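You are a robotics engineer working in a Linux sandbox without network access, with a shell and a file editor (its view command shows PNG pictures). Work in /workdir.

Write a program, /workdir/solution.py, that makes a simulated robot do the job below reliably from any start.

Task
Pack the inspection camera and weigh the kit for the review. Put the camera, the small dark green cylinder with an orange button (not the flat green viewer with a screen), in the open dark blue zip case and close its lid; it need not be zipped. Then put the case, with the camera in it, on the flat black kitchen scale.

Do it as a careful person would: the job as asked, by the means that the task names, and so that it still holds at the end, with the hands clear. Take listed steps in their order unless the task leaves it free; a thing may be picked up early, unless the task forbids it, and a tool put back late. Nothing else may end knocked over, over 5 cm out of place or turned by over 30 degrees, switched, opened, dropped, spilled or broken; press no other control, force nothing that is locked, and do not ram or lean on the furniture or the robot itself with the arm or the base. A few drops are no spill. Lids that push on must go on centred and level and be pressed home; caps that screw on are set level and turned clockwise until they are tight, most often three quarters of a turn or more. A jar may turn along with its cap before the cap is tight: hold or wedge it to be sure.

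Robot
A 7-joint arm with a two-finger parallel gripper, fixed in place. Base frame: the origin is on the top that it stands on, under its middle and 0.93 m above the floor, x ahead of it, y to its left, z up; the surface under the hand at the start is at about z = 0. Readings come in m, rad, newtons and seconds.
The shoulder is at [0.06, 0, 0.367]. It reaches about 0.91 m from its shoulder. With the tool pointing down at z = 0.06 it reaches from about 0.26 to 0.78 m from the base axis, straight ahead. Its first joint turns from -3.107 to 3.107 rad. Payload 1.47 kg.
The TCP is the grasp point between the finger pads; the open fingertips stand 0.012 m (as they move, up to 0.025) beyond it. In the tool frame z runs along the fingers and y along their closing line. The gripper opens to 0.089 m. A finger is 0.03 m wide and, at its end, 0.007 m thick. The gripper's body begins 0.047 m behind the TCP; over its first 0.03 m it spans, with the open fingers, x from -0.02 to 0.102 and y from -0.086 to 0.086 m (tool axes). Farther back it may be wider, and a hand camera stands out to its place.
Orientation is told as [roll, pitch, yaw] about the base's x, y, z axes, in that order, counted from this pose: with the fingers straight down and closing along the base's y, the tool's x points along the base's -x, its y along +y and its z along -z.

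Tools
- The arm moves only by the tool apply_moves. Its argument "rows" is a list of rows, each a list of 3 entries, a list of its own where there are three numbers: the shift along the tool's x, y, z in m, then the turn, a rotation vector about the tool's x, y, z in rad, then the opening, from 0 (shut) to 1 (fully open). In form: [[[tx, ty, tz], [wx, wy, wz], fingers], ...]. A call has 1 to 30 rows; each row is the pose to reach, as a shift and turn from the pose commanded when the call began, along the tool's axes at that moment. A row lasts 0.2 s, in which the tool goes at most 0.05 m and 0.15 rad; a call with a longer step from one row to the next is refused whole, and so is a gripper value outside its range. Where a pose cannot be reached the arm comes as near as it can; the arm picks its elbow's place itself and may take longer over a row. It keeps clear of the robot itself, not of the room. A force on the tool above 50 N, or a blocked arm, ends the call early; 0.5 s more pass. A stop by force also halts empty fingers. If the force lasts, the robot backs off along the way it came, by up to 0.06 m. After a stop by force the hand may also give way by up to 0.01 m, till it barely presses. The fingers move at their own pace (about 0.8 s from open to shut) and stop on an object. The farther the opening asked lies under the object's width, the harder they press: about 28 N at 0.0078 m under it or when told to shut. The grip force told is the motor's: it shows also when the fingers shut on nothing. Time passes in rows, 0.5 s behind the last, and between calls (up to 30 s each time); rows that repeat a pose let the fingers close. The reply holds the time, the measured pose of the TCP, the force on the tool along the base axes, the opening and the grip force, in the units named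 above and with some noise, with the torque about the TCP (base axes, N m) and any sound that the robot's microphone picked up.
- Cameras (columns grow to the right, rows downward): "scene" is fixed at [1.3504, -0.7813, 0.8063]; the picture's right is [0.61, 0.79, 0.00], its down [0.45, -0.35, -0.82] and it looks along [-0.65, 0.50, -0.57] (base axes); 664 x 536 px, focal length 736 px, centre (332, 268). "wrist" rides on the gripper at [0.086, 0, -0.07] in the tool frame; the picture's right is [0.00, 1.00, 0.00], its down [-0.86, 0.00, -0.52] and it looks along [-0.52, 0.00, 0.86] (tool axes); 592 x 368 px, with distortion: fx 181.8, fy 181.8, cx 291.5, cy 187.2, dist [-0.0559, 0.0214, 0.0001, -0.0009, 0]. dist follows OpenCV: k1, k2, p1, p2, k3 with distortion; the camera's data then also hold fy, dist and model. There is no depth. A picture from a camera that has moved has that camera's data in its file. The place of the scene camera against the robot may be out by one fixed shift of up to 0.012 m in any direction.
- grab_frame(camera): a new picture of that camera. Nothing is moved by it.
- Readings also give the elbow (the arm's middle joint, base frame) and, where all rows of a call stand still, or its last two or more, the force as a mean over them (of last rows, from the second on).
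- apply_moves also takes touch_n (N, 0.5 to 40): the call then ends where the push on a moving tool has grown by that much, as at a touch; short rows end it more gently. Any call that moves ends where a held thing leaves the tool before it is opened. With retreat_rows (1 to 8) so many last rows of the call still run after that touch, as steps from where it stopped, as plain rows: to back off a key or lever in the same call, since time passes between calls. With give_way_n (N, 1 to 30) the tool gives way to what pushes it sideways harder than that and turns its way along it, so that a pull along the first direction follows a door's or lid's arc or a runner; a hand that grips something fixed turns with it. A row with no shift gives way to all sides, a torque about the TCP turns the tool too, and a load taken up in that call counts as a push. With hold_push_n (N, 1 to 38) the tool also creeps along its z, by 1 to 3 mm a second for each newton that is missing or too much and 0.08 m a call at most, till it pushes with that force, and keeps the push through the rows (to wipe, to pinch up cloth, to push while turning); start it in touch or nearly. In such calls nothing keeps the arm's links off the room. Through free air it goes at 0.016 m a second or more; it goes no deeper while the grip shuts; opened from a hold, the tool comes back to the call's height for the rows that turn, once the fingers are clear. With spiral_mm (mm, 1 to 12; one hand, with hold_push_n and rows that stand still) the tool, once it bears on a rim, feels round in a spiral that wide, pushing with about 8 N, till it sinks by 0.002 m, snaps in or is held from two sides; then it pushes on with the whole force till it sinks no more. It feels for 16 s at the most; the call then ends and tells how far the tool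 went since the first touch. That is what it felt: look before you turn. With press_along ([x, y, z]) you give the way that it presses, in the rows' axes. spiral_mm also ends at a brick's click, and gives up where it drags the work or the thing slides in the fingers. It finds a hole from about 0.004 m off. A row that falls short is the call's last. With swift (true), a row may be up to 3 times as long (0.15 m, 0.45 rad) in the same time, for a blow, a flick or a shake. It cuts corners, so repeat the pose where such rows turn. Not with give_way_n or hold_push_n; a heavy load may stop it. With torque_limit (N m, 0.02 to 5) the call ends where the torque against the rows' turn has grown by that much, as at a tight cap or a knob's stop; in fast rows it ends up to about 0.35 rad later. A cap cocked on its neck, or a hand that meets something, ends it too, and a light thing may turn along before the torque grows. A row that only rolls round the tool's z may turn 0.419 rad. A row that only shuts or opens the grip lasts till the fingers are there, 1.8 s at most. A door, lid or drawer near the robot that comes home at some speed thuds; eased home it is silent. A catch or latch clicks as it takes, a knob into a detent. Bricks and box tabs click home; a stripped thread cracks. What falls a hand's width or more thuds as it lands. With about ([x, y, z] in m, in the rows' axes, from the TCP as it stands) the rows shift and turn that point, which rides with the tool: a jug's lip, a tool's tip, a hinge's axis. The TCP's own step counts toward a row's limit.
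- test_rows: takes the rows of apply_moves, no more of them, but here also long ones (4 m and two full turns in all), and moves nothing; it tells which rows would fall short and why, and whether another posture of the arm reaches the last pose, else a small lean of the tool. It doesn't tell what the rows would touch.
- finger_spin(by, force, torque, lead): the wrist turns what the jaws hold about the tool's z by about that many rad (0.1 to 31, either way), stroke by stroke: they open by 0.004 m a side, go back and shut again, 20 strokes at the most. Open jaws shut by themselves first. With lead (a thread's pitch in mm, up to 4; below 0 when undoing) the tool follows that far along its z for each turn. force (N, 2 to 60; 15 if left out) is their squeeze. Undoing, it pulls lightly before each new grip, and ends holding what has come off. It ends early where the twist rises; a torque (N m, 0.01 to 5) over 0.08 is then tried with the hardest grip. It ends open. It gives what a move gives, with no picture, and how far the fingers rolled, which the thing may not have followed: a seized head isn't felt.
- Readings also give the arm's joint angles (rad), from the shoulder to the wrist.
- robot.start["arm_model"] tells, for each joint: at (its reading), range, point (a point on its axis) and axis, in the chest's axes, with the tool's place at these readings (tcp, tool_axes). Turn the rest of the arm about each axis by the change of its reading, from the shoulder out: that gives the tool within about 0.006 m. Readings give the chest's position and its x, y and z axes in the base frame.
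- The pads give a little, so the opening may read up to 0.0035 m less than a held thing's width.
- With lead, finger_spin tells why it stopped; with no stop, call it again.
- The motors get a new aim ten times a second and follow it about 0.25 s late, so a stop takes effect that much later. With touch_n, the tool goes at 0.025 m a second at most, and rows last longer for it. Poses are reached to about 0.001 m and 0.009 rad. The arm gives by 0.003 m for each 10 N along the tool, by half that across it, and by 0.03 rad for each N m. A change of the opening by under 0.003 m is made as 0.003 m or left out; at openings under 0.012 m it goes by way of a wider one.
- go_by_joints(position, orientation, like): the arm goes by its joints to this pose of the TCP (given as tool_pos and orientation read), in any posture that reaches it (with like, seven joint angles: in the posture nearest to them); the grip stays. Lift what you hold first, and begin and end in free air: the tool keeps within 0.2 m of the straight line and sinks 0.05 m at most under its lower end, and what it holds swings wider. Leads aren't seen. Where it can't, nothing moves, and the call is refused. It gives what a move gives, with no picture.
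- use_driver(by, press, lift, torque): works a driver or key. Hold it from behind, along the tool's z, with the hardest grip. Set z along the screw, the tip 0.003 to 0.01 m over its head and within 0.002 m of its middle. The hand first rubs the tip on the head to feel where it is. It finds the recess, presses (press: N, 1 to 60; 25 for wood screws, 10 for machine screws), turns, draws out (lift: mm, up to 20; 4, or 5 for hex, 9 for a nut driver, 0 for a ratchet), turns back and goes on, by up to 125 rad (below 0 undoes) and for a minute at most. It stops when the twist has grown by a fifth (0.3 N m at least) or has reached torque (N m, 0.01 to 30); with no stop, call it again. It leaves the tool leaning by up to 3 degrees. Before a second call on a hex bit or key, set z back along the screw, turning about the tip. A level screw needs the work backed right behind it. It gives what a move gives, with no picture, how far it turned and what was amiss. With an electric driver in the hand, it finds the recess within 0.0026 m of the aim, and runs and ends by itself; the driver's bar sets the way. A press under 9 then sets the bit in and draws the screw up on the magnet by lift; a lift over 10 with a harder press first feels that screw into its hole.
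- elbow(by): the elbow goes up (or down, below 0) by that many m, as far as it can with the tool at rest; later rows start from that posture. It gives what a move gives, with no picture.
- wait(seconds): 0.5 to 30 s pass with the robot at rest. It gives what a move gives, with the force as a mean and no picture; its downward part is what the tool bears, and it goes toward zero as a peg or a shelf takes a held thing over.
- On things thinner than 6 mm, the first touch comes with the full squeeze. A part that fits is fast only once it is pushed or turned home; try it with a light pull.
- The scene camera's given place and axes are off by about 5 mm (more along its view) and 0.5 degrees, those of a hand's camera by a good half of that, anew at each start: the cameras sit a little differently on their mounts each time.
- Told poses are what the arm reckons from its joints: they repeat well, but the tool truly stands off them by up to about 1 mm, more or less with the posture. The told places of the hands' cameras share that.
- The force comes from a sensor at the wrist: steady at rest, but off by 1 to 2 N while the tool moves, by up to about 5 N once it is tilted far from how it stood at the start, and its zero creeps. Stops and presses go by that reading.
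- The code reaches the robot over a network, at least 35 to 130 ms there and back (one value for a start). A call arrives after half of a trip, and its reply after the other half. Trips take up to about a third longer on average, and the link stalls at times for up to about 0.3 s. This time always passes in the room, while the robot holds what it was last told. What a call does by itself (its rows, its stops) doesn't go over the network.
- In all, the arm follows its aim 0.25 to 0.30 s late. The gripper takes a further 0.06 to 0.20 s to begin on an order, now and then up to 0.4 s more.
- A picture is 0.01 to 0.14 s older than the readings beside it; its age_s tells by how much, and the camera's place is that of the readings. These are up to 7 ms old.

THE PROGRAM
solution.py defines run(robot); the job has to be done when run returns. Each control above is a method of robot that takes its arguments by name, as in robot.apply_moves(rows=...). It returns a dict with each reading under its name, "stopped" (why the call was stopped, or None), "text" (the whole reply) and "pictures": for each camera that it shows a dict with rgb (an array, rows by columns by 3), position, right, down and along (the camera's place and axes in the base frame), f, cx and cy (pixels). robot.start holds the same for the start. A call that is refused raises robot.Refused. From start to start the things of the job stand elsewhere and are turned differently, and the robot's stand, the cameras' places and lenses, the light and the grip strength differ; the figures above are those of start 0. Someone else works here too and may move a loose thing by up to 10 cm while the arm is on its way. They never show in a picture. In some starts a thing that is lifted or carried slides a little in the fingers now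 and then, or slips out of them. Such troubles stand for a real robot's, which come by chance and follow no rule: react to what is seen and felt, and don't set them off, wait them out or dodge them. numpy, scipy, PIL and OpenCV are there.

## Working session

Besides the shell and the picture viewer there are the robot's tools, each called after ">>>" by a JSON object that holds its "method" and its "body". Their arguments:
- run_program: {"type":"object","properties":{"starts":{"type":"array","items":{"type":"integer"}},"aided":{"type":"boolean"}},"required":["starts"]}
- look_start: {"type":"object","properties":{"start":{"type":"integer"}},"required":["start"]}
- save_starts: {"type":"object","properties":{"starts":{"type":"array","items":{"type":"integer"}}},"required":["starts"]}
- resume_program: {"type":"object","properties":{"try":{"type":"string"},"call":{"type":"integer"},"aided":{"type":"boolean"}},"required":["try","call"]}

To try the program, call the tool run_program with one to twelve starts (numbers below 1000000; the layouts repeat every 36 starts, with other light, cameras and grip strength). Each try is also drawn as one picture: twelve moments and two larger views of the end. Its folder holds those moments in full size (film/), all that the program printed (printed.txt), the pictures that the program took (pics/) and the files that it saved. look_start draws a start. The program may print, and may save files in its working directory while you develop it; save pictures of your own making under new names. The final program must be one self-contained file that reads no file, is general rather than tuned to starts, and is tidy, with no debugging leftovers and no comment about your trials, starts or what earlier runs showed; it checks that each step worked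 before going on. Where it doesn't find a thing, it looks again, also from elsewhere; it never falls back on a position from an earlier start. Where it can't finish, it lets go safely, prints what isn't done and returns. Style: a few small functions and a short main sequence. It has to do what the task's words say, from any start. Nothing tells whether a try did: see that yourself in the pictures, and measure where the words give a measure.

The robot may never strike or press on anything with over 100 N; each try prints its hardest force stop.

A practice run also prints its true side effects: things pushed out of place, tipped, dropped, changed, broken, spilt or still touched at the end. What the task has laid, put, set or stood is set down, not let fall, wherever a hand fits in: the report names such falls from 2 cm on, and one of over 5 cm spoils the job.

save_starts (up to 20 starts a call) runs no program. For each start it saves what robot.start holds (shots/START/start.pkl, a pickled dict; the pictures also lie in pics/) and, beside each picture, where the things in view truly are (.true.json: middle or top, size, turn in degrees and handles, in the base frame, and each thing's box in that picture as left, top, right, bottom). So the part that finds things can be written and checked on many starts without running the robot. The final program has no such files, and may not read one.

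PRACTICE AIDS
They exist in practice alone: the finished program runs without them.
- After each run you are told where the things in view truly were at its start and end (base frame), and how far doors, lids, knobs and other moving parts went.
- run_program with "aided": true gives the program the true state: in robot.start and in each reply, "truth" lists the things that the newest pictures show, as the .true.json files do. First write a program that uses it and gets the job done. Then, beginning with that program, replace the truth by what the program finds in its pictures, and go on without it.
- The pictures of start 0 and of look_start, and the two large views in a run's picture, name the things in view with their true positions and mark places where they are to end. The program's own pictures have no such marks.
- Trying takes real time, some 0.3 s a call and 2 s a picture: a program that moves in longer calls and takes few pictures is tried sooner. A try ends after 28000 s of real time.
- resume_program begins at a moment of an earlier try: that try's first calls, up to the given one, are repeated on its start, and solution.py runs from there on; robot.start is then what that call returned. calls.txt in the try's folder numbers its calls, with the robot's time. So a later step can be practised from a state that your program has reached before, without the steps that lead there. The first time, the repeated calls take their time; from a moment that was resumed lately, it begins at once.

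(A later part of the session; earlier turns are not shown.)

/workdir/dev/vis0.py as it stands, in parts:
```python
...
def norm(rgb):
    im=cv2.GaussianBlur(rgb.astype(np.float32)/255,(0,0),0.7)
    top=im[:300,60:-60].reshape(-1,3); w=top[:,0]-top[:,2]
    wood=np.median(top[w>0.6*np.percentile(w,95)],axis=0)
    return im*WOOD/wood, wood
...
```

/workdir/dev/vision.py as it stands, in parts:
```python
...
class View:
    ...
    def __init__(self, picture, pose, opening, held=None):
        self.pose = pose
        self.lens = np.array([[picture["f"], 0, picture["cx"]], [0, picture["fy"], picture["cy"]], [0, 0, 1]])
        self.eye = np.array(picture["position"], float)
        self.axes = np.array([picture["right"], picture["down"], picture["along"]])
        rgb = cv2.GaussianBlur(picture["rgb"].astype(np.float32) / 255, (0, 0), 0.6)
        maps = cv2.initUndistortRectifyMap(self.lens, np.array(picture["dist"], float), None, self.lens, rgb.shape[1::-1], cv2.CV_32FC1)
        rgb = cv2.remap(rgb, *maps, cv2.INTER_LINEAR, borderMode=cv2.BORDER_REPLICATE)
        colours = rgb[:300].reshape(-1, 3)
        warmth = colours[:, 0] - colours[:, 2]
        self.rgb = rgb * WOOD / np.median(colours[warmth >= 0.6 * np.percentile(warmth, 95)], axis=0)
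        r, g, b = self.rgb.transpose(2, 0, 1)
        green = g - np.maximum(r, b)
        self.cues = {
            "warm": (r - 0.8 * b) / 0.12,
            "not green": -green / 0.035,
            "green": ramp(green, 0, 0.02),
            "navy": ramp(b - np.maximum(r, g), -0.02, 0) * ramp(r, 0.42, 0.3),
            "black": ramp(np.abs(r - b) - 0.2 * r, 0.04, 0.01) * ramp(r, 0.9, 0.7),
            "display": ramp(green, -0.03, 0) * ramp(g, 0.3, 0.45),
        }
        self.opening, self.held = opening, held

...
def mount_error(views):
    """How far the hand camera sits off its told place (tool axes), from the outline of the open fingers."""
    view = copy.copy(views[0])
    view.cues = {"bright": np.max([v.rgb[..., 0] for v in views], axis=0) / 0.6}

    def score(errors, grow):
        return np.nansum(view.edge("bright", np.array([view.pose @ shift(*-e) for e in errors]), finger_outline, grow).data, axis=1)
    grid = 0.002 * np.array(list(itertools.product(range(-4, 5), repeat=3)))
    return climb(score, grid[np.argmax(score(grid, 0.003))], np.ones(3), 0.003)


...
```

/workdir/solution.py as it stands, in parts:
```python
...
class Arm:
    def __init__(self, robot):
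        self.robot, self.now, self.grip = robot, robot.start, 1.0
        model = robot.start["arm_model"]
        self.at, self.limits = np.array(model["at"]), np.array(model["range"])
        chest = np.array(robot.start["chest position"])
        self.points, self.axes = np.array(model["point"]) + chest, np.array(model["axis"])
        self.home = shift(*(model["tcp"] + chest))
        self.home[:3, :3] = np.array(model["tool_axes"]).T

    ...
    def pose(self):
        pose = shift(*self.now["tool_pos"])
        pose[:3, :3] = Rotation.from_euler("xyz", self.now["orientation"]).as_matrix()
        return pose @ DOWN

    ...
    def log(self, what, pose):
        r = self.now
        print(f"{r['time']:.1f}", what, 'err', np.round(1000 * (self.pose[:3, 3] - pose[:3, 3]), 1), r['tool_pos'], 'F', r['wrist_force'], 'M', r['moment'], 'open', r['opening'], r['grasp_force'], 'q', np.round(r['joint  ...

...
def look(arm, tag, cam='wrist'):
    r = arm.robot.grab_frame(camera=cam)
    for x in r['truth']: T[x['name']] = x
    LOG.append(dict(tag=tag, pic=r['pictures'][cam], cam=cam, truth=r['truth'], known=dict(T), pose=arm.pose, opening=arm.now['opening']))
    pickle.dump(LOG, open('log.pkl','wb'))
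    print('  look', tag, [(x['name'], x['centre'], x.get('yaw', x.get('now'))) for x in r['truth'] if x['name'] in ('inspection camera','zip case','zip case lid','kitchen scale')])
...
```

```bash
cd /workdir; cat > dev/core.py <<'E'
"""Packs the inspection camera in its zip case, closes the lid and puts the case on the kitchen scale.

Things are found with the hand camera, by fitting their outlines and colours to its pictures.
Lengths are in metres, angles in radians, poses are 4 x 4 matrices in the base frame.
"""
import copy
import itertools
from collections import namedtuple

import cv2
import numpy as np
from scipy.spatial.transform import Rotation

DEG = np.pi / 180
X, Y, Z = np.eye(3)
FULL_OPEN = 0.0888
CAMERA_RADIUS = 0.013
CASE_HALF = np.array([0.0415, 0.074])  # the case's x runs from its hinge to its front
CASE_CORNER = 0.024
CASE_TOP = 0.04
SHELL = 0.019  # depth of the tray and of the lid
TRAY_FLOOR = 0.005
HINGE = np.array([-0.0426, 0.0, 0.02])
SCALE_HALF = np.array([0.075, 0.09])
SCALE_TOP = 0.018
SCALE_BUTTON = (0.049, -0.068, SCALE_TOP)
SCALE_DISPLAY = (0.0, -0.065, SCALE_TOP)
WOOD = np.array([0.85, 0.67, 0.49], np.float32)
FIRST_LOOKS = [(0.4, 0.1), (0.62, -0.38), (0.72, 0.0)]
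MORE_LOOKS = [(0.4, -0.5), (0.4, -0.2), (0.65, -0.2), (0.58, 0.22), (0.35, 0.35)]


class Trouble(Exception):
    """A step did not work out."""


# Geometry

def shift(x=0.0, y=0.0, z=0.0):
    pose = np.eye(4)
    pose[:3, 3] = x, y, z
    return pose


def turn(axis, angle):
    pose = np.eye(4)
    pose[:3, :3] = cv2.Rodrigues(np.asarray(axis, float) * angle)[0]
    return pose


def aim(yaw, pitch=0.0, roll=0.0):
    """The fingers pointing down, then leant; a positive pitch swings them toward the hand camera's side."""
    return turn(Z, yaw) @ turn(X, roll) @ turn(Y, pitch + np.pi)


def apply(pose, points):
    return np.asarray(points) @ pose[:3, :3].T + pose[:3, 3]


def apply_each(frames, points):
    return np.reshape(points, (-1, 3)) @ frames[:, :3, :3].transpose(0, 2, 1) + frames[:, None, :3, 3]


def frames_of(places, z):
    """Level frames at height z for rows of (x, y, yaw, ...)."""
    frames = np.tile(shift(z=z), (len(places), 1, 1))
    frames[:, :3, :3] = Rotation.from_rotvec(np.outer(places[:, 2], Z)).as_matrix()
    frames[:, :2, 3] = places[:, :2]
    return frames


def rotvec(pose):
    return Rotation.from_matrix(pose[:3, :3]).as_rotvec()


def difference(start, end):
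    """The shift and the rotation vector that lead from one pose to another."""
    return end[:3, 3] - start[:3, 3], rotvec(end @ np.linalg.inv(start))


def apart(start, end):
    """The distance between two poses, a radian counting as 0.1 m."""
    way, spin = difference(start, end)
    return np.linalg.norm(np.r_[way, 0.1 * spin])


def in_steps(start, poses, length, angle):
    path = []
    for pose in poses:
        way, spin = difference(start, pose)
        count = int(max(np.linalg.norm(way) / length, np.linalg.norm(spin) / angle)) + 1
        for part in np.arange(1, count + 1) / count:
            path.append(shift(*(start[:3, 3] + part * way)) @ turn(spin, part) @ shift(*-start[:3, 3]) @ start)
        start = pose
    return path


def raised(pose, height):
    return shift(z=max(0, height - pose[2, 3])) @ pose


def drawn_in(pose, height):
    """The pose moved into the free air over the middle of the table."""
    pose = raised(pose, height)
    pose[:2, 3] *= min(1, 0.62 / np.hypot(*pose[:2, 3]))
    return pose


def patch(half_x, half_y, x=0.0, y=0.0, z=0.0, count=5):
    span = np.linspace(-1, 1, count)
    return np.array([(x + u * half_x, y + v * half_y, z) for u in span for v in span])


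def lid_frame(angle):
    return shift(*HINGE) @ turn(Y, -angle) @ shift(-HINGE[0])


def outside_case(points):
    """How far points, given in the frame of the tray or the lid, lie outside its rounded outline."""
    beyond = np.maximum(np.abs(points[..., :2]) - CASE_HALF + CASE_CORNER, 0)
    return np.hypot(beyond[..., 0], beyond[..., 1]) - CASE_CORNER


# The hand and the arm

def tip_length(opening):
    return np.interp(opening, [0, 0.027, 0.044, 0.067, 0.089], [0.0244, 0.025, 0.0237, 0.0195, 0.012])


def hand_balls(pose, opening):
    """Balls (centres, radii) that stand for the hand; the first five are its camera, body and wrist."""
    tip, half = tip_length(opening), opening / 2
    balls = [(0.093, 0, -0.082, 0.022), (-0.04, 0, -0.12, 0.028), (0, 0, -0.13, 0.048),
             (0, 0, -0.19, 0.045), (0, 0, -0.25, 0.05)]
    for side in (-1, 1):
        balls += [(x, side * (half + 0.0035), tip - back, 0.0035)
                  for x in (-0.0115, 0.0115) for back in (0.0035, 0.012, 0.02, 0.028)]
        balls += [(0, side * (half + 0.01), tip - 0.045, 0.016), (0, side * (half + 0.027), tip - 0.08, 0.016),
                  (0, side * 0.028, -0.08, 0.025)]
    balls = np.array(balls)
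    return apply(pose, balls[:, :3]), balls[:, 3]


def gap_to_lid(lid, pose, opening):
    centres, radii = hand_balls(np.linalg.inv(lid) @ pose, opening)
    side, face = outside_case(centres), np.abs(centres[:, 2] - SHELL / 2) - SHELL / 2
    return np.min(np.hypot(np.maximum(side, 0), np.maximum(face, 0)) + np.minimum(np.maximum(side, face), 0) - radii)


def overhang(poses, opening):
    """How far the hand reaches into the air high over the table's far side, where the microphone hangs."""
    centres, radii = (np.concatenate(part) for part in zip(*(hand_balls(pose, opening) for pose in poses)))
    return max(0.0, np.max(np.minimum(np.hypot(*centres[:, :2].T) - 0.77, centres[:, 2] - 0.19) + radii))


class Arm:
    def __init__(self, robot):
        self.robot, self.now, self.grip = robot, robot.start, 1.0
        self.held = None  # corners of the thing in the fingers, in the tool frame
        self.trail = []  # the way that it has come
        model, chest = robot.start["arm_model"], np.array(robot.start["chest position"])
        self.at, self.limits = np.array(model["at"]), np.array(model["range"])
        self.points, self.axes = np.array(model["point"]) + chest, np.array(model["axis"])
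        self.home = shift(*(model["tcp"] + chest))
        self.home[:3, :3] = np.array(model["tool_axes"]).T

    @property
    def pose(self):
        pose = shift(*self.now["tool_pos"])
        pose[:3, :3] = Rotation.from_euler("xyz", self.now["orientation"]).as_matrix()
        return pose @ aim(0)

    def forward(self, joints):
        """The tool's pose and the Jacobian."""
        chain, points, axes = np.eye(4), [], []
        for point, axis, angle in zip(self.points, self.axes, joints - self.at):
            points.append(apply(chain, point))
            axes.append(chain[:3, :3] @ axis)
            chain = chain @ shift(*point) @ turn(axis, angle) @ shift(*-point)
        pose = chain @ self.home
        return pose, np.hstack([np.cross(axes, pose[:3, 3] - points), axes]).T

    def inverse(self, pose, seed=None):
        """Joint angles with the elbow up and well inside their limits, or None."""
        if seed is None:
            bearing = np.arctan2(pose[1, 3], pose[0, 3] - self.points[0, 0])
            spin = (bearing - np.arctan2(pose[1, 1], pose[0, 1]) + 2.5 * np.pi) % (2 * np.pi) - np.pi
            seed = [bearing, 0.6, 0, 1.7, 0, 0.9, spin]
        joints = np.array(seed, float)
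        for _ in range(30):
            reached, jacobian = self.forward(joints)
            error = np.concatenate(difference(reached, pose))
            if np.linalg.norm(error) < 1e-3:
                free = np.all((joints > self.limits[:, 0] + 0.15) & (joints < self.limits[:, 1] - 0.15))
                return joints if free and joints[3] > 0.7 else None
            jacobian[:, 2] *= 0.2
            step = jacobian.T @ np.linalg.solve(jacobian @ jacobian.T + 1e-4 * np.eye(6), error)
            step[2] *= 0.2
            joints += step * min(1, 0.5 / np.abs(step).max())
        return None

    def reaches(self, poses):
        joints = None
        for pose in [poses[0]] + in_steps(poses[0], poses[1:], 0.2, 0.7):
            joints = self.inverse(pose, joints)
            if joints is None:
                return False
        return True

    def cheapest(self, options):
        """Of options (cost, poses, ...), the cheapest that the arm can go to and follow, without its cost."""
        for _, poses, *rest in sorted(options, key=lambda option: option[0]):
            if self.reaches([drawn_in(poses[0], 0.2), *poses]):
                return poses, *rest
        raise Trouble("the place is out of reach")

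    def move(self, *poses, step=0.04, touch=None):
        """Goes straight from pose to pose. Tells whether a touch of `touch` newtons ended the move."""
        path = in_steps(self.pose, poses, step, 0.11)
        stops = {"touch_n": touch} if touch else {}
        for first in range(0, len(path), 30):
            steps = np.linalg.inv(self.pose) @ np.array(path[first:first + 30])
            self.now = self.robot.apply_moves(rows=[[s[:3, 3].tolist(), rotvec(s).tolist(), self.grip] for s in steps], **stops)
            stopped = self.now["stopped"] or ""
            if self.held is not None and ("left the tool" in stopped or self.now["opening"] < self.width - 0.012):
                self.held = None
                raise Trouble("the thing slipped out of the fingers")
            if stopped and touch:
                return True
            if stopped:
                raise Trouble("the arm was stopped")
        if apart(self.pose, poses[-1]) > 0.01:
            raise Trouble("the arm fell short")
        if self.held is not None:
            self.trail += poses
        return False

    def jaws(self, opening):
        self.grip = float(np.clip(opening / FULL_OPEN, 0, 1))
        self.now = self.robot.apply_moves(rows=[[[0, 0, 0], [0, 0, 0], self.grip]])

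    def take(self, frame, half, width):
        """Shuts the fingers on a thing that fills a box about this frame."""
        self.jaws(0)
        self.width = self.now["opening"]
        if abs(self.width - width) > 0.005:
            self.jaws(min(self.width + 0.02, FULL_OPEN))
            raise Trouble("the fingers did not get hold of the thing")
        self.held = apply(np.linalg.inv(self.pose) @ frame, list(itertools.product(*((-h, h) for h in half))))
        self.trail = [self.pose]

    def lower(self, pose):
        """Lowers the held thing till it bears on something; tells whether that was where the pose says."""
        touched = self.move(shift(z=-0.008) @ pose, step=0.004, touch=3.5)
        return touched and self.pose[2, 3] < pose[2, 3] + 0.016

    def let_go(self):
        self.held = None
        self.jaws(self.now["opening"] + 0.014)
        self.move(self.pose @ shift(z=-0.04), step=0.01)
        self.move(self.pose @ shift(z=-0.03))

    def put_back(self):
        origin, *way = self.trail
        if way:
            self.move(*way[::-1], step=0.025)
        self.lower(origin)
        self.let_go()

    def travel(self, pose):
        """Goes to a pose over the things on the table; a held thing is kept level and low."""
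        here = self.pose
        if apart(here, pose) < 0.03:
            return self.move(pose)
        height = 0.2 if self.held is None else 0.135
        start, end = drawn_in(here, height), drawn_in(pose, height)
        joints = self.inverse(end)
        if joints is None:
            raise Trouble("the place is out of reach")
        self.move(raised(here, 0.135), start)
        if self.held is None:
            angles = Rotation.from_matrix((end @ aim(0))[:3, :3]).as_euler("xyz")
            self.now = self.robot.go_by_joints(position=end[:3, 3].tolist(), orientation=angles.tolist(), like=joints.tolist())
        else:
            middle = self.forward((joints + self.now["joint angles"]) / 2)[0]
            middle[:3, 3] = (start[:3, 3] + end[:3, 3]) / 2
            self.move(middle, end)
        return self.move(raised(pose, 0.135), pose)


# Pictures

def ramp(value, low, high):
    return np.clip((value - low) / (high - low), 0, 1)


class View:
    """A picture of the hand camera, undistorted, white-balanced on the wood and turned into colour cues."""

    def __init__(self, picture, pose, opening, held, mount=(0, 0, 0)):
        self.pose = pose
        self.eye = picture["position"] + pose[:3, :3] @ mount
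        lens = np.array([[picture["f"], 0, picture["cx"]], [0, picture["fy"], picture["cy"]], [0, 0, 1]])
        self.projection = lens @ np.array([picture["right"], picture["down"], picture["along"]])
        rgb = cv2.GaussianBlur(picture["rgb"].astype(np.float32) / 255, (0, 0), 0.6)
        maps = cv2.initUndistortRectifyMap(lens, np.array(picture["dist"], float), None, lens, rgb.shape[1::-1], cv2.CV_32FC1)
        rgb = cv2.remap(rgb, *maps, cv2.INTER_LINEAR, borderMode=cv2.BORDER_REPLICATE)
        colours = rgb[:300].reshape(-1, 3)
        warmth = colours[:, 0] - colours[:, 2]
        self.rgb = rgb * WOOD / np.median(colours[warmth >= 0.6 * np.percentile(warmth, 95)], axis=0)
        r, g, b = self.rgb.transpose(2, 0, 1)
        green = g - np.maximum(r, b)
        cues = {
            "warm": (r - 0.88 * b) / 0.08,
            "not green": -green / 0.035,
            "green": ramp(green, 0, 0.02),
            "navy": ramp(b - np.maximum(r, g), -0.02, 0) * ramp(r, 0.42, 0.3),
            "black": ramp(np.abs(r - b) - 0.2 * r, 0.04, 0.01) * ramp(r, 0.9, 0.7),
            "display": ramp(green, -0.03, 0) * ramp(g, 0.3, 0.45),
            "white line": ramp(cv2.morphologyEx(b, cv2.MORPH_TOPHAT, np.ones((7, 7))), 0.08, 0.2),
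        }
        hand = self.hand_mask(opening, held)
        self.cues = {name: np.where(hand, np.float32("nan"), cue) for name, cue in cues.items()}

    def hand_mask(self, opening, held):
        half, tip = opening / 2, tip_length(opening)
        finger = [(x, half + y, tip + z) for x in (-0.018, 0.018)
                  for y, z in ((-0.003, 0.001), (0.01, 0.001), (-0.003, -0.06), (0.045, -0.06))]
        mask = np.zeros(self.rgb.shape[:2], np.uint8)
        mask[305:] = 1
        for part in [finger, np.multiply(finger, (1, -1, 1))] + ([] if held is None else [held]):
            corners = np.clip(self.pixels(apply(self.pose, part)), -5000, 5000)
            cv2.fillConvexPoly(mask, cv2.convexHull(corners.astype(np.int32)), 1)
        return mask > 0

    def pixels(self, points):
        rays = (points - self.eye) @ self.projection.T
        return (rays[..., :2] / np.maximum(rays[..., 2:], 1e-3)).astype(np.float32)

    def sample(self, cue, frames, points):
        """The cue at the points of each frame; NaN where they are out of sight."""
        values = cv2.remap(self.cues[cue], self.pixels(apply_each(frames, points)), None, cv2.INTER_LINEAR, borderValue=np.nan)
        return values.reshape(len(frames), *points.shape[:-1])

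    def edge(self, cue, frames, rings, blur):
        """The contrast across a body's outline, point by point, between `blur` inside and outside of it."""
        outer, inner = (self.sample(cue, frames, rings(grow)).max(axis=1) for grow in (blur, -blur))
        return np.tanh((outer - inner) * min(1, blur / 0.004))

    def in_line(self, halves, frames, rings):
        """Which points of an outline have one half of the case before or behind them."""
        back = np.linalg.inv(halves)
        points, eye = apply_each(back @ frames, rings), apply_each(back, self.eye)
        slope = (points - eye) / (points[..., 2:] - eye[..., 2:] + 1e-9)
        covered = np.any([outside_case(eye + slope * (z - eye[..., 2:])) < 0 for z in (0.003, SHELL)], axis=0)
        return covered.reshape(len(frames), *rings.shape[:-1]).all(axis=1)


def share(views, cue, frames, points):
    """For each frame, the mean of a cue over those of its points that are in sight."""
    values = np.hstack([view.sample(cue, frames, points) for view in views])
    return (np.nansum(values, axis=1) + 0.15) / (np.isfinite(values).sum(axis=1) + 0.5)


def climb(score, guess, units, reach):
    """Pattern search from coarse to fine; score(guesses, blur) rates many guesses at once."""
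    stencil = np.array(list(itertools.product((0, -1, 1), repeat=len(guess)))) * units
    while reach > 0.0003:
        for _ in range(10):
            guesses = guess + 0.5 * reach * stencil
            best = np.argmax(score(guesses, max(reach, 0.0015)))
            guess = guesses[best]
            if best == 0:
                break
        reach /= 2
    return guess


def finger_outline(grow):
    corners = np.array([(0.0155, 0.0514, -0.0047), (0.0155, 0.0514, 0.0093), (0.0155, 0.0444, 0.0093),
                        (-0.0145, 0.0444, 0.0093), (-0.0145, 0.0444, -0.0227)])
    corners += 0.6 * grow * np.array([(0, 1, 0), (0.7, 1, 0.7), (0.7, -1, 0.7), (0, -1, 0), (0, -1, 0)])
    line = np.vstack([np.linspace(a, b, 10)[2:-2] for a, b in zip(corners, corners[1:])])
    return np.vstack([line, line * (1, -1, 1)])[None]


def mount_error(views):
    """How far the hand camera sits off its told place (tool axes), from the outline of the open fingers."""
    view = copy.copy(views[0])
    view.cues = {"bright": np.max([other.rgb[..., 0] for other in views], axis=0) / 0.25}

    def score(errors, blur):
        hands = np.array([view.pose @ shift(*-error) for error in errors])
        return np.nansum(view.edge("bright", hands, finger_outline, blur), axis=1)

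    grid = 0.002 * np.array(list(itertools.product(range(-4, 5), repeat=3)))
    return climb(score, grid[np.argmax(score(grid, 0.003))], np.ones(3), 0.003)


# What the things look like: each model gives the contrasts along its outline and how well its colours match

def slab(half, corner, profile, count=48):
    """A rounded box as level rings, one for each (height, inset). Returns rings(grow)."""
    arc = np.linspace(0, 2 * np.pi, 401) + 0.001
    normal = np.stack([np.cos(arc), np.sin(arc)], 1)
    rim = np.sign(normal) * (np.array(half) - corner) + corner * normal
    length = np.r_[0, np.cumsum(np.linalg.norm(np.diff(rim, axis=0), axis=1))]
    at = (np.arange(count) + 0.5) / count * length[-1]
    rim, normal = (np.stack([np.interp(at, length, column) for column in curve.T], 1) for curve in (rim, normal))
    middle = np.mean([height for height, _ in profile])
    rings = np.array([np.c_[rim - inset * normal, np.full(count, height)] for height, inset in profile])
    outward = np.array([np.c_[normal, np.full(count, 0.5 * np.sign(height - middle))] for height, _ in profile])
    return lambda grow: rings + grow * outward


TRAY_RINGS = slab(CASE_HALF, CASE_CORNER, [(0, 0.004), (0.005, 0), (SHELL, 0)])
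LID_RINGS = slab(CASE_HALF, CASE_CORNER, [(0, 0), (0.015, 0), (0.02, 0.004)])
SHUT_RINGS = slab(CASE_HALF + (0.0007, 0), CASE_CORNER, [(0, 0.004), (0.005, 0), (0.035, 0), (CASE_TOP, 0.004)])
SCALE_RINGS = slab(SCALE_HALF, 0.02, [(0.002, 0), (SCALE_TOP, 0)])
SLEEVE_RINGS = slab((0.023, CAMERA_RADIUS), 0.004, [(0.015, 0)], 24)
BODY_RINGS = slab((0.034, CAMERA_RADIUS), 0.006, [(0.015, 0)], 32)


def open_case_model(views, frames, places, blur):
    angles, which = np.unique(places[:, 3], return_inverse=True)
    lids = frames @ np.array([lid_frame(angle) for angle in angles])[which]
    edges = []
    for view, (own, other, rings) in itertools.product(views, ((frames, lids, TRAY_RINGS), (lids, frames, LID_RINGS))):
        inside = view.in_line(other, own, rings(blur)) | (rings(0)[1, :, 0] < -0.036)
        edges.append(np.where(inside, np.nan, view.edge("warm", own, rings, blur)))
    return edges, np.mean([share(views, "navy", half, patch(0.028, 0.055, z=0.01)) for half in (frames, lids)], axis=0)


def shut_case_model(views, frames, places, blur):
    edges = [view.edge("warm", frames @ shift(-0.0007), SHUT_RINGS, blur) for view in views]
    return edges, share(views, "navy", frames, patch(0.032, 0.06, z=CASE_TOP))


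def scale_model(views, frames, places, blur):
    plate = share(views, "black", frames, patch(0.065, 0.06, 0, 0.02, SCALE_TOP, 7))
    display = share(views, "display", frames, patch(0.022, 0.008, *SCALE_DISPLAY))
    return [view.edge("warm", frames, SCALE_RINGS, blur) for view in views], plate * (0.65 + 0.35 * display)


def sleeve_model(views, frames, places, blur):
    """The camera's green middle part, which shows against the dark tray too."""
    green = share(views, "green", frames, patch(0.017, 0.008, z=0.02))
    beyond = [share(views, "green", frames, patch(0.005, 0.005, x, y, 0.015, 3))
              for x, y in ((0.036, 0), (-0.036, 0), (0, 0.025), (0, -0.025))]
    edges = [view.edge("not green", frames, SLEEVE_RINGS, min(blur, 0.005)) for view in views]
    return edges, ramp(green, 0, 0.5) * ramp(np.max(beyond, axis=0), 0.9, 0.2)


def camera_model(views, frames, places, blur):
    edges, colour = sleeve_model(views, frames, places, blur)
    return edges + [view.edge("warm", frames, BODY_RINGS, min(blur, 0.005)) for view in views], colour


Kind = namedtuple("Kind", "name model cue grid turn symmetric")
CAMERA = Kind("camera", camera_model, "green", 0.005, 40, True)
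SLEEVE = Kind("camera", sleeve_model, "green", 0.005, 40, True)
OPEN_CASE = Kind("case", open_case_model, "navy", 0.01, 15, False)
SHUT_CASE = Kind("case", shut_case_model, "navy", 0.01, 15, True)
SCALE = Kind("scale", scale_model, "black", 0.012, 12, False)


class Fit:
    """A thing's place (x, y, yaw and, for the open case, the lid's angle) on a surface at height z."""

    def __init__(self, views, kind, guess, z, reach, lid_free=True):
        units = np.array([1, 1, kind.turn, kind.turn * lid_free])[:len(guess)]
        self.kind, self.z, self.views = kind, z, views
        self.place = climb(lambda places, blur: rate(views, kind, places, z, blur)[0], guess, units, reach)
        self.contrast, self.colour, self.seen = (r[0] for r in rate(views, kind, self.place[None], z, 0.004))
        self.score = self.contrast * self.colour

    @property
    def frame(self):
        return frames_of(self.place[None], self.z)[0]

    @property
    def sure(self):
        return self.contrast > 0.68 and self.colour > 0.55 and self.seen > 0.4


def rate(views, kind, places, z, blur):
    """For each place: the outline's mean contrast, the match in colour and how many outlines are in sight."""
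    edges, colour = kind.model(views, frames_of(places, z), places, blur)
    edges = np.hstack(edges)
    seen = np.isfinite(edges).sum(axis=1)
    return (np.nansum(edges, axis=1) + 0.3 * 6) / (seen + 6), colour, seen * len(views) / edges.shape[1]


def search(views, kind, near=(0, 0), radius=0.88, z=0.0, lids=((),)):
    """The best sure fit of a kind of thing within a circle, or None."""
    def in_batches(rating, rows):
        return np.concatenate([rating(part) for part in np.array_split(rows, len(rows) // 2000 + 1)])

    span = np.arange(-radius, radius, kind.grid)
    spots = np.stack(np.meshgrid(span + near[0], span + near[1], 0), axis=-1).reshape(-1, 3)
    spots = spots[(np.hypot(*(spots[:, :2] - near[:2]).T) < radius) & (spots[:, 0] > 0.1)]
    spots = spots[in_batches(lambda part: share(views, kind.cue, frames_of(part, z), patch(0.01, 0.01, z=0.02, count=4)), spots) > 0.35]
    if not len(spots):
        return None
    yaws = np.arange(0, 180 if kind.symmetric else 360, 12) * DEG
    places = np.array([(x, y, yaw, *lid) for x, y, _ in spots for yaw in yaws for lid in lids])
    scores = in_batches(lambda part: np.prod(rate(views, kind, part, z, kind.grid)[:2], axis=0), places)
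    fits = []
    for _ in range(8):
        guess = places[np.argmax(scores)]
        off = places - guess
        scores[(np.hypot(off[:, 0], off[:, 1]) < 0.025) & (np.cos(off[:, 2]) > 0.85)] = -1
        fits.append(Fit(views, kind, guess, z, kind.grid, lid_free=len(views) > 1))
    return best_of(fit for fit in fits if fit.sure)


def best_of(fits):
    return max(filter(None, fits), key=lambda fit: fit.score, default=None)


# Plans: each weighs ways of holding the hand and takes the best that the arm can reach

def plan_look(arm, spot):
    """A pose that shows a spot from above and from another side than the present one."""
    here, options = arm.pose, []
    for yaw, pitch in itertools.product(range(0, 360, 30), (0, 15, 30)):
        pose = shift(*spot[:2], 0.02) @ aim(yaw * DEG, pitch * DEG) @ shift(-0.04, 0, -0.22)
        baseline = np.linalg.norm((apply(pose, (0.086, 0, -0.07)) - apply(here, (0.086, 0, -0.07)))[:2])
        cost = 3 * apart(here, pose) + pitch / 60 + 200 * overhang([pose], FULL_OPEN) + 30 * max(0, 0.1 - baseline)
        options.append((cost, [pose]))
    return arm.cheapest(options)[0][0]


def plan_pick(arm, camera, pitch):
    options = []
    for yaw, lean in itertools.product((0, 180), (0, 10, 20)):
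        pose = camera.frame @ shift(z=CAMERA_RADIUS) @ aim(yaw * DEG, lean * DEG) @ shift(z=-0.018)
        poses = [pose @ shift(z=-0.08), pose]
        options.append((abs(lean - pitch) + pose[:2, 2] @ pose[:2, 3] + 200 * overhang(poses, 0.05), poses, lean))
    return arm.cheapest(options)


def plan_drop(arm, case, pitch=None):
    """Lays the camera along the tray, clear of the lid; it stays level if the pitch is that of the pick."""
    options, lid = [], case.frame @ lid_frame(case.place[3])
    for yaw, lean, roll, along in itertools.product((90, -90), (0, 10, 20), (0, -10, 10), (0, -0.012, 0.012)):
        pose = (case.frame @ shift(0.003, along, TRAY_FLOOR + CAMERA_RADIUS)
                @ aim(yaw * DEG, lean * DEG, roll * DEG) @ shift(z=-0.018))
        poses = [pose @ shift(z=-0.08), pose]
        gap = min(gap_to_lid(lid, p, 0.04) for p in poses)
        cost = (lean / 10 if pitch is None else abs(lean - pitch) / 2) + abs(roll) / 4 + abs(along) * 100
        options.append((cost + 200 * overhang(poses, 0.04) + 500 * max(0, 0.008 - gap), poses, lean))
    return arm.cheapest(options)


def on_lid(case, angle, lean, along, opening):
    """The pose in which the hindmost fingertip just touches the outside of the lid at this angle."""
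    lid, pose = case @ lid_frame(angle), case @ lean
    tip = np.array([0, -np.sign(lean[0, 1]) * opening / 2, tip_length(opening)])
    spot = [np.interp(angle / DEG, [0, 60, 115], [0.008, 0.018, 0.026]), along, SHELL]
    pose[:3, 3] = apply(lid, spot) - pose[:3, :3] @ tip
    for _ in range(8):
        pose[:3, 3] += lid[:3, 2] * max(0, -gap_to_lid(lid, pose, opening))
    return pose


def plan_push(arm, case):
    """Comes down behind the lid and follows its arc until it is shut."""
    options, frame = [], case.frame
    near = -np.sign(frame[:2, 1] @ frame[:2, 3])
    for opening, forward, sideways, spin, along in itertools.product(
            (0, FULL_OPEN), (0, 6, 12), (0, 15, 30, 45), (90, 270), (0, 0.03)):
        lean = turn(Y, forward * DEG) @ turn(X, -near * sideways * DEG) @ aim(spin * DEG)
        arc = [on_lid(frame, angle, lean, near * along, opening) for angle in np.linspace(case.place[3], 0, 9)]
        behind = shift(*(0.012 * (frame @ lid_frame(case.place[3]))[:3, 2])) @ arc[0]
        poses = [shift(z=0.045) @ behind, behind, *arc]
        centres, radii = hand_balls(arc[-1], opening)
        low = min(centres[:5, 2] - radii[:5])
        cost = forward / 3 + sideways / 15 + along * 60 + opening * 5 + (overhang(poses, opening) / 0.015) ** 2
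        options.append((cost + 30 * max(0, 0.1 - low) + 300 * max(0, 0.05 - low), poses, opening))
    return arm.cheapest(options)


def spots_on_scale(scale):
    """Good frames for the case, with costs: near the middle, off the button, the display and any lead."""
    places = np.array(list(itertools.product(np.arange(-2, 3) * 0.01, np.arange(-1, 4) * 0.007, np.arange(0, 360, 15) * DEG)))
    local = frames_of(places, SCALE_TOP)
    back = np.linalg.inv(local)
    button = outside_case(apply_each(back, SCALE_BUTTON))[:, 0]
    display = np.mean(outside_case(apply_each(back, patch(0.026, 0.012, *SCALE_DISPLAY))) < 0, axis=1)
    footprint = patch(0.054, 0.078, count=40)
    footprint = footprint[(outside_case(footprint) < 0.005) | (np.abs(footprint[:, 1]) < 0.018)]
    lead = share(scale.views, "white line", scale.frame @ local, footprint)
    costs = (places[:, 0] ** 2 + places[:, 1] ** 2) / 0.02 ** 2 + 4 * display + 300 * lead + 2000 * np.maximum(0, 0.024 - button)
    return [(costs[k], scale.frame @ local[k]) for k in np.argsort(costs)[:80]]


def carry_way(start, goal):
    """Frames for the case from just above one place to just above another, bowed toward the robot."""
    way, spin = difference(start, goal)
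    frames = []
    for part in np.linspace(0, 1, 7):
        point = (start[:3, 3] + part * way) * (1 - 0.05 * np.sin(np.pi * part))
        frames.append(shift(*point[:2], 0.05) @ turn(Z, part * spin[2]) @ shift(*-start[:3, 3]) @ start)
    return frames


def plan_carry(arm, case, scale):
    """A grip across the shut case, together with a spot on the scale that can be reached with it."""
    options, spots = [], spots_on_scale(scale)
    for yaw, pitch, along in itertools.product((90, -90), (0, 10, 20, 30), (0, -0.015, 0.015)):
        grip = shift(0, along, 0.004 + 0.015 * np.sin(pitch * DEG)) @ aim(yaw * DEG, pitch * DEG) @ shift(z=-0.016)
        poses = [case.frame @ grip @ shift(z=-0.06), case.frame @ grip]
        if not arm.reaches(poses):
            continue
        cost = pitch / 10 + abs(along) * 150 + 200 * overhang(poses, FULL_OPEN)
        for extra, goal in spots:
            spin = abs(difference(case.frame, goal)[1][2])
            way = [frame @ grip for frame in carry_way(case.frame, goal) + [goal]]
            options.append((cost + extra + 0.5 * spin, poses + way, np.linalg.inv(scale.frame) @ goal))
    return arm.cheapest(options)


# The job

class Job:
    def __init__(self, robot):
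        self.robot, self.arm, self.mount = robot, Arm(robot), None
        self.fits = {}  # the newest fit of each thing, by its name
        self.spots = dict(zip(("camera", "scale", "case"), FIRST_LOOKS))  # where to look for them first
        self.packed = self.pushed = self.shut = self.weighed = False

    def snap(self):
        picture = self.robot.grab_frame(camera="wrist")["pictures"]["wrist"]
        return picture, self.arm.pose, self.arm.now["opening"], self.arm.held

    def look(self):
        return [View(*self.snap(), self.mount)]

    def look_at(self, spots):
        self.arm.jaws(FULL_OPEN)
        shots = []
        for spot in spots:
            self.arm.travel(plan_look(self.arm, spot))
            shots.append(self.snap())
        if self.mount is None:
            self.mount = mount_error([View(*shot) for shot in shots])
        return [View(*shot, self.mount) for shot in shots]

    def note(self, fit):
        """Keeps a fit; a thing that looks the same from both ends keeps the heading that it had."""
        old = self.fits.get(fit.kind.name)
        if old and fit.kind.symmetric:
            fit.place[2] += np.pi * np.round((old.place[2] - fit.place[2]) / np.pi)
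        self.fits[fit.kind.name], self.spots[fit.kind.name] = fit, fit.place[:2]
        return fit

    def find_case(self, views, *circle):
        lids = [(angle * DEG,) for angle in ((115, 70, 160) if self.pushed else (115,))]
        opened = search(views, OPEN_CASE, *circle, lids=lids)
        if not self.pushed or (opened and opened.place[3] > 15 * DEG and opened.contrast > 0.85):
            return opened
        return best_of(search(views, SHUT_CASE, *circle, z=z) for z in (0, SCALE_TOP)) or opened

    def in_tray(self, views, case):
        """Whether the camera lies down in the open tray, clear of its rim."""
        fit = search(views, SLEEVE, case.place, 0.07, case.z + TRAY_FLOOR)
        return bool(fit) and outside_case(apply(np.linalg.inv(case.frame) @ fit.frame, [0.02 * X, -0.02 * X])).max() < -0.008

    def on_scale(self, case, scale):
        offset = (np.linalg.inv(scale.frame) @ case.frame)[:2, 3]
        return case.z > 0 and np.all(np.abs(offset) < 0.045)

    def survey(self):
        """Finds the things anew, further afield if need be, and sees how far the job has got."""
        spots = [self.spots[name] for name in ("camera", "scale", "case", "case")][self.packed:]
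        views = []
        for more in (spots, MORE_LOOKS):
            views += self.look_at(more)
            scale, case = search(views, SCALE), self.find_case(views)
            if not (scale and case):
                continue
            scale, case = self.note(scale), self.note(case)
            self.shut = case.kind is SHUT_CASE
            self.weighed = self.shut and self.on_scale(case, scale)
            self.packed = self.packed if self.shut else self.in_tray(views, case)
            camera = None if self.packed else search(views, CAMERA)
            if self.packed or (camera and self.note(camera)):
                return
        raise Trouble("the camera, the case or the scale is not to be seen")

    def still_there(self, name):
        """Checks a thing's place from where the hand is. If it is not there, searches round about."""
        old, views = self.fits[name], self.look()
        fit = Fit(views, old.kind, old.place, old.z, 0.008, lid_free=False)
        if fit.contrast > 0.62 and fit.seen > 0.12 and apart(old.frame, fit.frame) < 0.015:
            if fit.sure:
                self.note(fit)
            return True
        fit = search(views, old.kind, old.place, 0.14, old.z, [tuple(old.place[3:])])
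        if not fit:
            raise Trouble(f"the {name} is no longer where it was")
        self.note(fit)
        return False

    def approach(self, name, plan):
        """Goes to the first pose of a plan, until the thing is seen to have stayed put. Returns the plan."""
        for _ in range(3):
            before = self.fits[name].frame
            poses, *rest = plan()
            self.arm.travel(poses[0])
            if self.still_there(name):
                return [self.fits[name].frame @ np.linalg.inv(before) @ pose for pose in poses], *rest
        raise Trouble(f"the {name} keeps moving")

    def pick_camera(self):
        arm = self.arm
        _, pitch = plan_drop(arm, self.fits["case"])
        arm.jaws(0.048)
        (hover, grasp), pitch = self.approach("camera", lambda: plan_pick(arm, self.fits["camera"], pitch))
        arm.move(hover, grasp @ shift(z=-0.04))
        if arm.move(grasp, step=0.005, touch=4) and apart(arm.pose, grasp) > 0.005:
            raise Trouble("something is in the way of the fingers")
        arm.take(self.fits["camera"].frame @ shift(z=CAMERA_RADIUS), (0.048, 0.015, 0.015), 2 * CAMERA_RADIUS)
        arm.move(hover, step=0.02)
        return pitch

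    def pack(self):
        arm, pitch = self.arm, self.pick_camera()
        (hover, drop), _ = self.approach("case", lambda: plan_drop(arm, self.fits["case"], pitch))
        arm.move(hover)
        if not arm.lower(drop):
            raise Trouble("the camera did not go into the tray")
        arm.let_go()
        self.spots["camera"] = drop[:2, 3]
        self.packed = self.still_there("case") and self.in_tray(self.look(), self.fits["case"])
        if not self.packed:
            raise Trouble("the camera is not to be seen in the tray")

    def close_lid(self):
        arm = self.arm
        poses, opening = self.approach("case", lambda: plan_push(arm, self.fits["case"]))
        arm.jaws(opening)
        self.pushed = True
        blocked = arm.move(*poses[:-1], step=0.006, touch=8)
        home = not blocked and arm.move(poses[-1], shift(z=-0.01) @ poses[-1], step=0.0015, touch=4)
        height = arm.pose[2, 3] - poses[-1][2, 3]
        arm.move(shift(z=0.05) @ arm.pose)
        if not home or height > 0.005:
            raise Trouble("the lid did not come home")

    def check_case(self):
        """Looks at the scale and the shut case from above."""
        views = self.look_at([self.spots["case"], self.spots["scale"]])
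        case, scale = self.find_case(views, self.spots["case"], 0.15), search(views, SCALE, self.spots["scale"], 0.15)
        if not (case and scale and case.kind is SHUT_CASE):
            raise Trouble("the shut case or the scale is not to be seen")
        self.shut, self.weighed = True, self.on_scale(self.note(case), self.note(scale))

    def grip_case(self):
        arm = self.arm
        (hover, grasp, *_), spot = self.approach("case", lambda: plan_carry(arm, self.fits["case"], self.fits["scale"]))
        for side in (0, 0.003, -0.003):
            arm.move(hover @ shift(y=side, z=0.015))
            if not arm.move(grasp @ shift(y=side), step=0.004, touch=4) or arm.pose[2, 3] < grasp[2, 3] + 0.004:
                arm.take(self.fits["case"].frame @ shift(z=CASE_TOP / 2), (0.044, 0.075, 0.021), 2 * CASE_HALF[0])
                return np.linalg.inv(self.fits["case"].frame) @ grasp, spot
        raise Trouble("the fingers do not go round the case")

    def weigh(self):
        arm, (grip, spot) = self.arm, self.grip_case()
        way = carry_way(self.fits["case"].frame, self.fits["scale"].frame @ spot)
        arm.move(way[0] @ grip, step=0.012)
        for frame in way[1:]:
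            self.spots["case"] = frame[:2, 3]
        arm.move(*(frame @ grip for frame in way[1:]), step=0.025)
        if not self.still_there("scale") or not arm.lower(self.fits["scale"].frame @ spot @ grip):
            raise Trouble("the scale is not under the case")
        self.fits["case"].place[2] = np.arctan2(way[-1][1, 0], way[-1][0, 0])
        arm.let_go()

    def work(self):
        self.survey()
        if not self.packed:
            self.pack()
        if not self.shut:
            self.close_lid()
            self.check_case()
        if not self.weighed:
            self.weigh()
            self.check_case()

    def recover(self):
        try:
            if self.arm.held is not None:
                self.arm.put_back()
            else:
                self.arm.move(self.arm.pose @ shift(z=-0.04), step=0.01)
        except (Trouble, self.robot.Refused) as trouble:
            print(f"While backing off: {trouble}.")


def run(robot):
    job = Job(robot)
    for _ in range(7):
        try:
            job.work()
        except (Trouble, robot.Refused) as trouble:
            print(f"Trouble: {trouble}.")
            job.recover()
        if job.weighed:
            print("The camera is in the shut case, and the case is on the scale.")
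            return
    steps = {"the camera is not in the case": job.packed, "the lid is not shut": job.shut, "the case is not on the scale": False}
    print("Not done:", "; ".join(words for words, done in steps.items() if not done))
E
cat > dev/wrap.py <<'E'


# ---- development wrapper ----
import pickle, io, contextlib, traceback, time as _time
_LOG=[]; _T={}
class _R:
    def __init__(s, robot): s.r, s.start, s.Refused, s.job = robot, robot.start, robot.Refused, None
    def __getattr__(s, name):
        def call(**k):
            out = getattr(s.r, name)(**k)
            import inspect
            tag = '/'.join(f.function for f in inspect.stack(0)[1:8][::-1] if f.function not in ('run','_run','work','<lambda>','snap','look','call','<listcomp>','_exec','main','<module>'))
            if name == 'grab_frame':
                for x in out.get('truth') or []: _T[x['name']] = x
                a = s.job.arm
                _LOG.append(dict(tag=tag, pic=out['pictures'][k['camera']], cam=k['camera'], truth=out.get('truth'), known=dict(_T), pose=a.pose, opening=a.now['opening'], held=a.held))
                print(f'  PIC {len(_LOG)-1}', tag, [(x['name'][-6:], x['centre'], x.get('yaw', x.get('now'))) for x in out.get('truth') or [] if x['name'] in ('inspection camera','zip case','zip case lid','kitchen scale')])
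            else:
                r = out
                print(f"{r['time']:.1f}", tag, r['tool_pos'], np.round(r['orientation'],2), 'F', r['wrist_force'], 'open', r['opening'], 'q', np.round(r['joint angles'], 1), (r['stopped'] or '').replace('the force on the tool changed by as much as was asked','TOUCH')[:70], [l[:80] for l in r['text'].split('\n') if 'heard' in l] or '')
            return out
        return call
_init, _note, _cheap, _fit, _search = Job.__init__, Job.note, Arm.cheapest, Fit.__init__, search
def _i(s, robot): _init(s, robot); robot.job = s
def _d(f): return f"{f.kind.model.__name__[:-6]} {np.round(f.place[:2],4)} {np.round(f.place[2:]/DEG,1)} z{f.z} c={f.contrast:.2f} col={f.colour:.2f} seen={f.seen:.2f}"
def _n(s, fit): fit = _note(s, fit); print('  NOTE', _d(fit)); return fit
_FITS=[]
def _f(s, *a, **k):
    _fit(s, *a, **k); _FITS.append(s)
    if sys._getframe(1).f_code.co_name != 'search': print('  FIT', _d(s))
def search(views, kind, *a, **k):
    _FITS.clear(); t=_time.process_time(); r = _search(views, kind, *a, **k)
    rest = [f for f in _FITS if not r or np.hypot(*(f.place-r.place)[:2])>0.03]
    print('  SEARCH', kind.model.__name__, r and _d(r), '| next', rest and _d(max(rest,key=lambda f:f.score)), f'{_time.process_time()-t:.1f}s'); return r
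def _c(s, options):
    r = _cheap(s, options); o=[x for x in options if x[1] is r[0]][0]
    print('  PLAN', sys._getframe(1).f_code.co_name, 'cost %.2f best %.2f'%(o[0], min(x[0] for x in options)), 'tilt', round(np.degrees(np.arccos(min(1,-r[0][0][2,2])))), [np.round(x[:2,3],3).tolist()+[round(np.degrees(np.arctan2(x[1,0],x[0,0])))] if np.ndim(x) else x for x in r[1:]]); return r
import sys
Job.__init__, Job.note, Arm.cheapest, Fit.__init__ = _i, _n, _c, _f
_run = run
def run(robot):
    buf = io.StringIO(); R=_R(robot)
    with contextlib.redirect_stdout(buf):
        try: _run(R); print('mount', np.round(R.job.mount*1000,1))
        except Exception: print('CRASH', traceback.format_exc())
    open('full.txt', 'w').write(buf.getvalue()); pickle.dump(_LOG, open('log.pkl','wb'))
    print('\n'.join(l for l in buf.getvalue().split('\n') if l[:1].isupper()))
E
cat dev/core.py dev/wrap.py > solution.py; python -c "import solution"; wc -l dev/core.py
```

```text
815 dev/core.py
```

>>> {"method": "run_program", "body": {"starts": [42,46], "aided": true}}

```text
start 42: the program ran to its end; ended at 209 s after 124 calls; force stops 0; side effects: none; picture: runs/008_start42/film.png
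truly, at the start (base frame, m): inspection camera middle [0.36, 0.093, 0.013], turned -37.0 degrees; zip case middle [0.669, -0.029, 0.01], turned -140.0 degrees; zip case lid middle [0.725, 0.019, 0.052], turned to 115.0 degrees (shut 0.0, open 178.0); kitchen scale middle [0.648, -0.343, 0.009], turned 129.0 degrees; cradle plug middle [0.438, -0.183, 0.011], turned 135.0 degrees; power bank middle [0.492, -0.237, 0.011], turned 135.0 degrees; quick start card middle [0.481, -0.438, 0.0], turned -45.0 degrees; small white plug middle [0.481, -0.451, 0.004], turned -139.0 degrees; big white plug middle [0.494, -0.459, 0.004], turned -140.0 degrees; white charging lead middle [0.531, -0.417, 0.002]; cradle lead middle [0.448, -0.11, 0.003]; charging cradle middle [0.544, -0.141, 0.014], turned -45.0 degrees; viewer still button middle [0.279, -0.026, 0.019], slid to -0.0 (shut 0.0, open 0.002); viewer power button middle [0.3, -0.006, 0.019], slid to -0.0 (shut 0.0, open 0.002); kitchen scale tare button middle [0.671, -0.262, 0.019], slid to -0.0 (shut 0.0, open 0.002)
truly, at the end (base frame, m): zip case middle [0.656, -0.355, 0.028], turned -141.0 degrees; zip case lid middle [0.656, -0.355, 0.051], turned to 0.0 degrees (shut 0.0, open 178.0); kitchen scale middle [0.648, -0.343, 0.009], turned 129.0 degrees; case zip middle [0.584, -0.343, 0.036], slid to 0.0 (shut 0.104, open 0.0); power bank middle [0.492, -0.237, 0.011], turned 135.0 degrees; kitchen scale tare button middle [0.671, -0.262, 0.019], slid to -0.0 (shut 0.0, open 0.002); white charging lead middle [0.531, -0.417, 0.002]; charging cradle middle [0.544, -0.141, 0.014], turned -45.0 degrees; cradle plug middle [0.438, -0.183, 0.011], turned 135.0 degrees; camera box dust flap middle [0.81,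 -0.304, 0.092], turned to 88.8 degrees (shut 0.0, open 140.0); quick start card middle [0.481, -0.438, 0.0], turned -45.0 degrees; small white plug middle [0.481, -0.451, 0.004], turned -139.0 degrees; big white plug middle [0.494, -0.459, 0.004], turned -140.0 degrees; camera box inner flap middle [0.79, -0.291, 0.047], turned to 93.0 degrees (shut 0.0, open 150.0); camera box end flap middle [0.807, -0.329, 0.048], turned to 90.0 degrees (shut 0.0, open 160.0); cradle lead middle [0.448, -0.11, 0.003]
truly, parts that move: zip case lid turns from 0 (shut) to 178 (open) degrees: 115 at the start, -0 to 115 on the way, 0 at the end; viewer still button slides from 0 (shut) to 2 (open) mm: -0 at the start, -0 to -0 on the way, -0 at the end; viewer power button slides from 0 (shut) to 2 (open) mm: -0 at the start, -0 to -0 on the way, -0 at the end; kitchen scale tare button slides from 0 (shut) to 2 (open) mm: -0 at the start, -0 to -0 on the way, -0 at the end; camera light button slides from 0 (shut) to 2 (open) mm: -0 at the start, -0 to -0 on the way, -0 at the end; camera power button slides from 0 (shut) to 2 (open) mm: -0 at the start, -0 to -0 on the way, -0 at the end; case zip slides from 104 (shut) to 0 (open) mm: 0 at the start, 0 to 0 on the way, 0 at the end; stick tip section slides from 0 (shut) to 218 (open) mm: 0 at the start, 0 to 0 on the way, 0 at the end
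Trouble: the fingers did not get hold of the thing.
Trouble: the camera is not to be seen in the tray.
Trouble: the shut case or the scale is not to be seen.
CRASH Traceback (most recent call last):
TypeError: slice indices must be integers or None or have an __index__ method

start 46: the program ran to its end; ended at 185 s after 99 calls; force stops 0; side effects: none; picture: runs/008_start46/film.png
truly, at the start (base frame, m): inspection camera middle [0.395, 0.058, 0.013], turned -37.0 degrees; zip case middle [0.705, -0.064, 0.01], turned -137.0 degrees; zip case lid middle [0.758, -0.014, 0.052], turned to 115.5 degrees (shut 0.0, open 178.0); kitchen scale middle [0.662, -0.441, 0.009], turned -134.0 degrees; cradle plug middle [0.474, -0.219, 0.011], turned 135.0 degrees; power bank middle [0.527, -0.272, 0.011], turned 135.0 degrees; cradle lead middle [0.483, -0.146, 0.003]; charging cradle middle [0.58, -0.177, 0.014], turned -45.0 degrees; case zip middle [0.632, -0.057, 0.018], slid to 0.0 (shut 0.104, open 0.0); viewer power button middle [0.335, -0.041, 0.019], slid to -0.0 (shut 0.0, open 0.002); viewer still button middle [0.315, -0.062, 0.019], slid to -0.0 (shut 0.0, open 0.002); kitchen scale tare button middle [0.579, -0.428, 0.019], slid to -0.0 (shut 0.0, open 0.002); white charging lead middle [0.565, -0.461, 0.019]; wrist cord middle [0.625, 0.017, 0.002]; camera light button middle [0.395, 0.058, 0.026], slid to -0.0 (shut 0.0, open 0.002); quick start card middle [0.516, -0.474, 0.0], turned -45.0 degrees
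truly, at the end (base frame, m): zip case middle [0.702, -0.067, 0.01], turned -137.0 degrees; zip case lid middle [0.702, -0.067, 0.033], turned to -0.0 degrees (shut 0.0, open 178.0); kitchen scale middle [0.662, -0.441, 0.009], turned -134.0 degrees; case zip middle [0.629, -0.061, 0.018], slid to 0.0 (shut 0.104, open 0.0); wrist cord middle [0.625, 0.017, 0.002]; charging cradle middle [0.58, -0.177, 0.014], turned -45.0 degrees; telescopic stick middle [0.589, 0.181, 0.01], turned 147.0 degrees; user guide leaflet middle [0.802, -0.203, 0.001], its own corners [[0.716, -0.213, 0.0], [0.726, -0.224, 0.001], [0.83, -0.13, 0.001], [0.82, -0.119, 0.0]], 57% lying open; cradle lead middle [0.483, -0.146, 0.003]; warranty card middle [0.89, -0.037, 0.0], turned -28.0 degrees; specification leaflet middle [0.893, -0.095, 0.001], its own corners [[0.807, -0.101, 0.0], [0.816, -0.113, 0.001], [0.924, -0.023, 0.001], [0.915, -0.012, 0.001]], 57% lying open; cradle plug middle [0.474, -0.219, 0.011], turned 135.0 degrees; stick tip section middle [0.565, 0.215, 0.01], slid to 0.0 (shut 0.0, open 0.218); power bank middle [0.527, -0.272, 0.011], turned 135.0 degrees; camera box inner flap middle [0.826, -0.327, 0.047], turned to 93.0 degrees (shut 0.0, open 150.0); camera box middle [0.913, -0.275, 0.047], turned -136.0 degrees
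truly, parts that move: zip case lid turns from 0 (shut) to 178 (open) degrees: 115.5 at the start, -0 to 115.5 on the way, -0 at the end; case zip slides from 104 (shut) to 0 (open) mm: 0 at the start, 0 to 0 on the way, 0 at the end; viewer power button slides from 0 (shut) to 2 (open) mm: -0 at the start, -0 to -0 on the way, -0 at the end; viewer still button slides from 0 (shut) to 2 (open) mm: -0 at the start, -0 to -0 on the way, -0 at the end; kitchen scale tare button slides from 0 (shut) to 2 (open) mm: -0 at the start, -0 to -0 on the way, -0 at the end; camera light button slides from 0 (shut) to 2 (open) mm: -0 at the start, -0 to -0 on the way, -0 at the end; camera power button slides from 0 (shut) to 2 (open) mm: -0 at the start, -0 to -0 on the way, -0 at the end; stick first section slides from 0 (shut) to 218 (open) mm: 0 at the start, 0 to 0 on the way, 0 at the end
Trouble: the thing slipped out of the fingers.
Trouble: the scale is no longer where it was.
CRASH Traceback (most recent call last):
TypeError: slice indices must be integers or None or have an __index__ method
```

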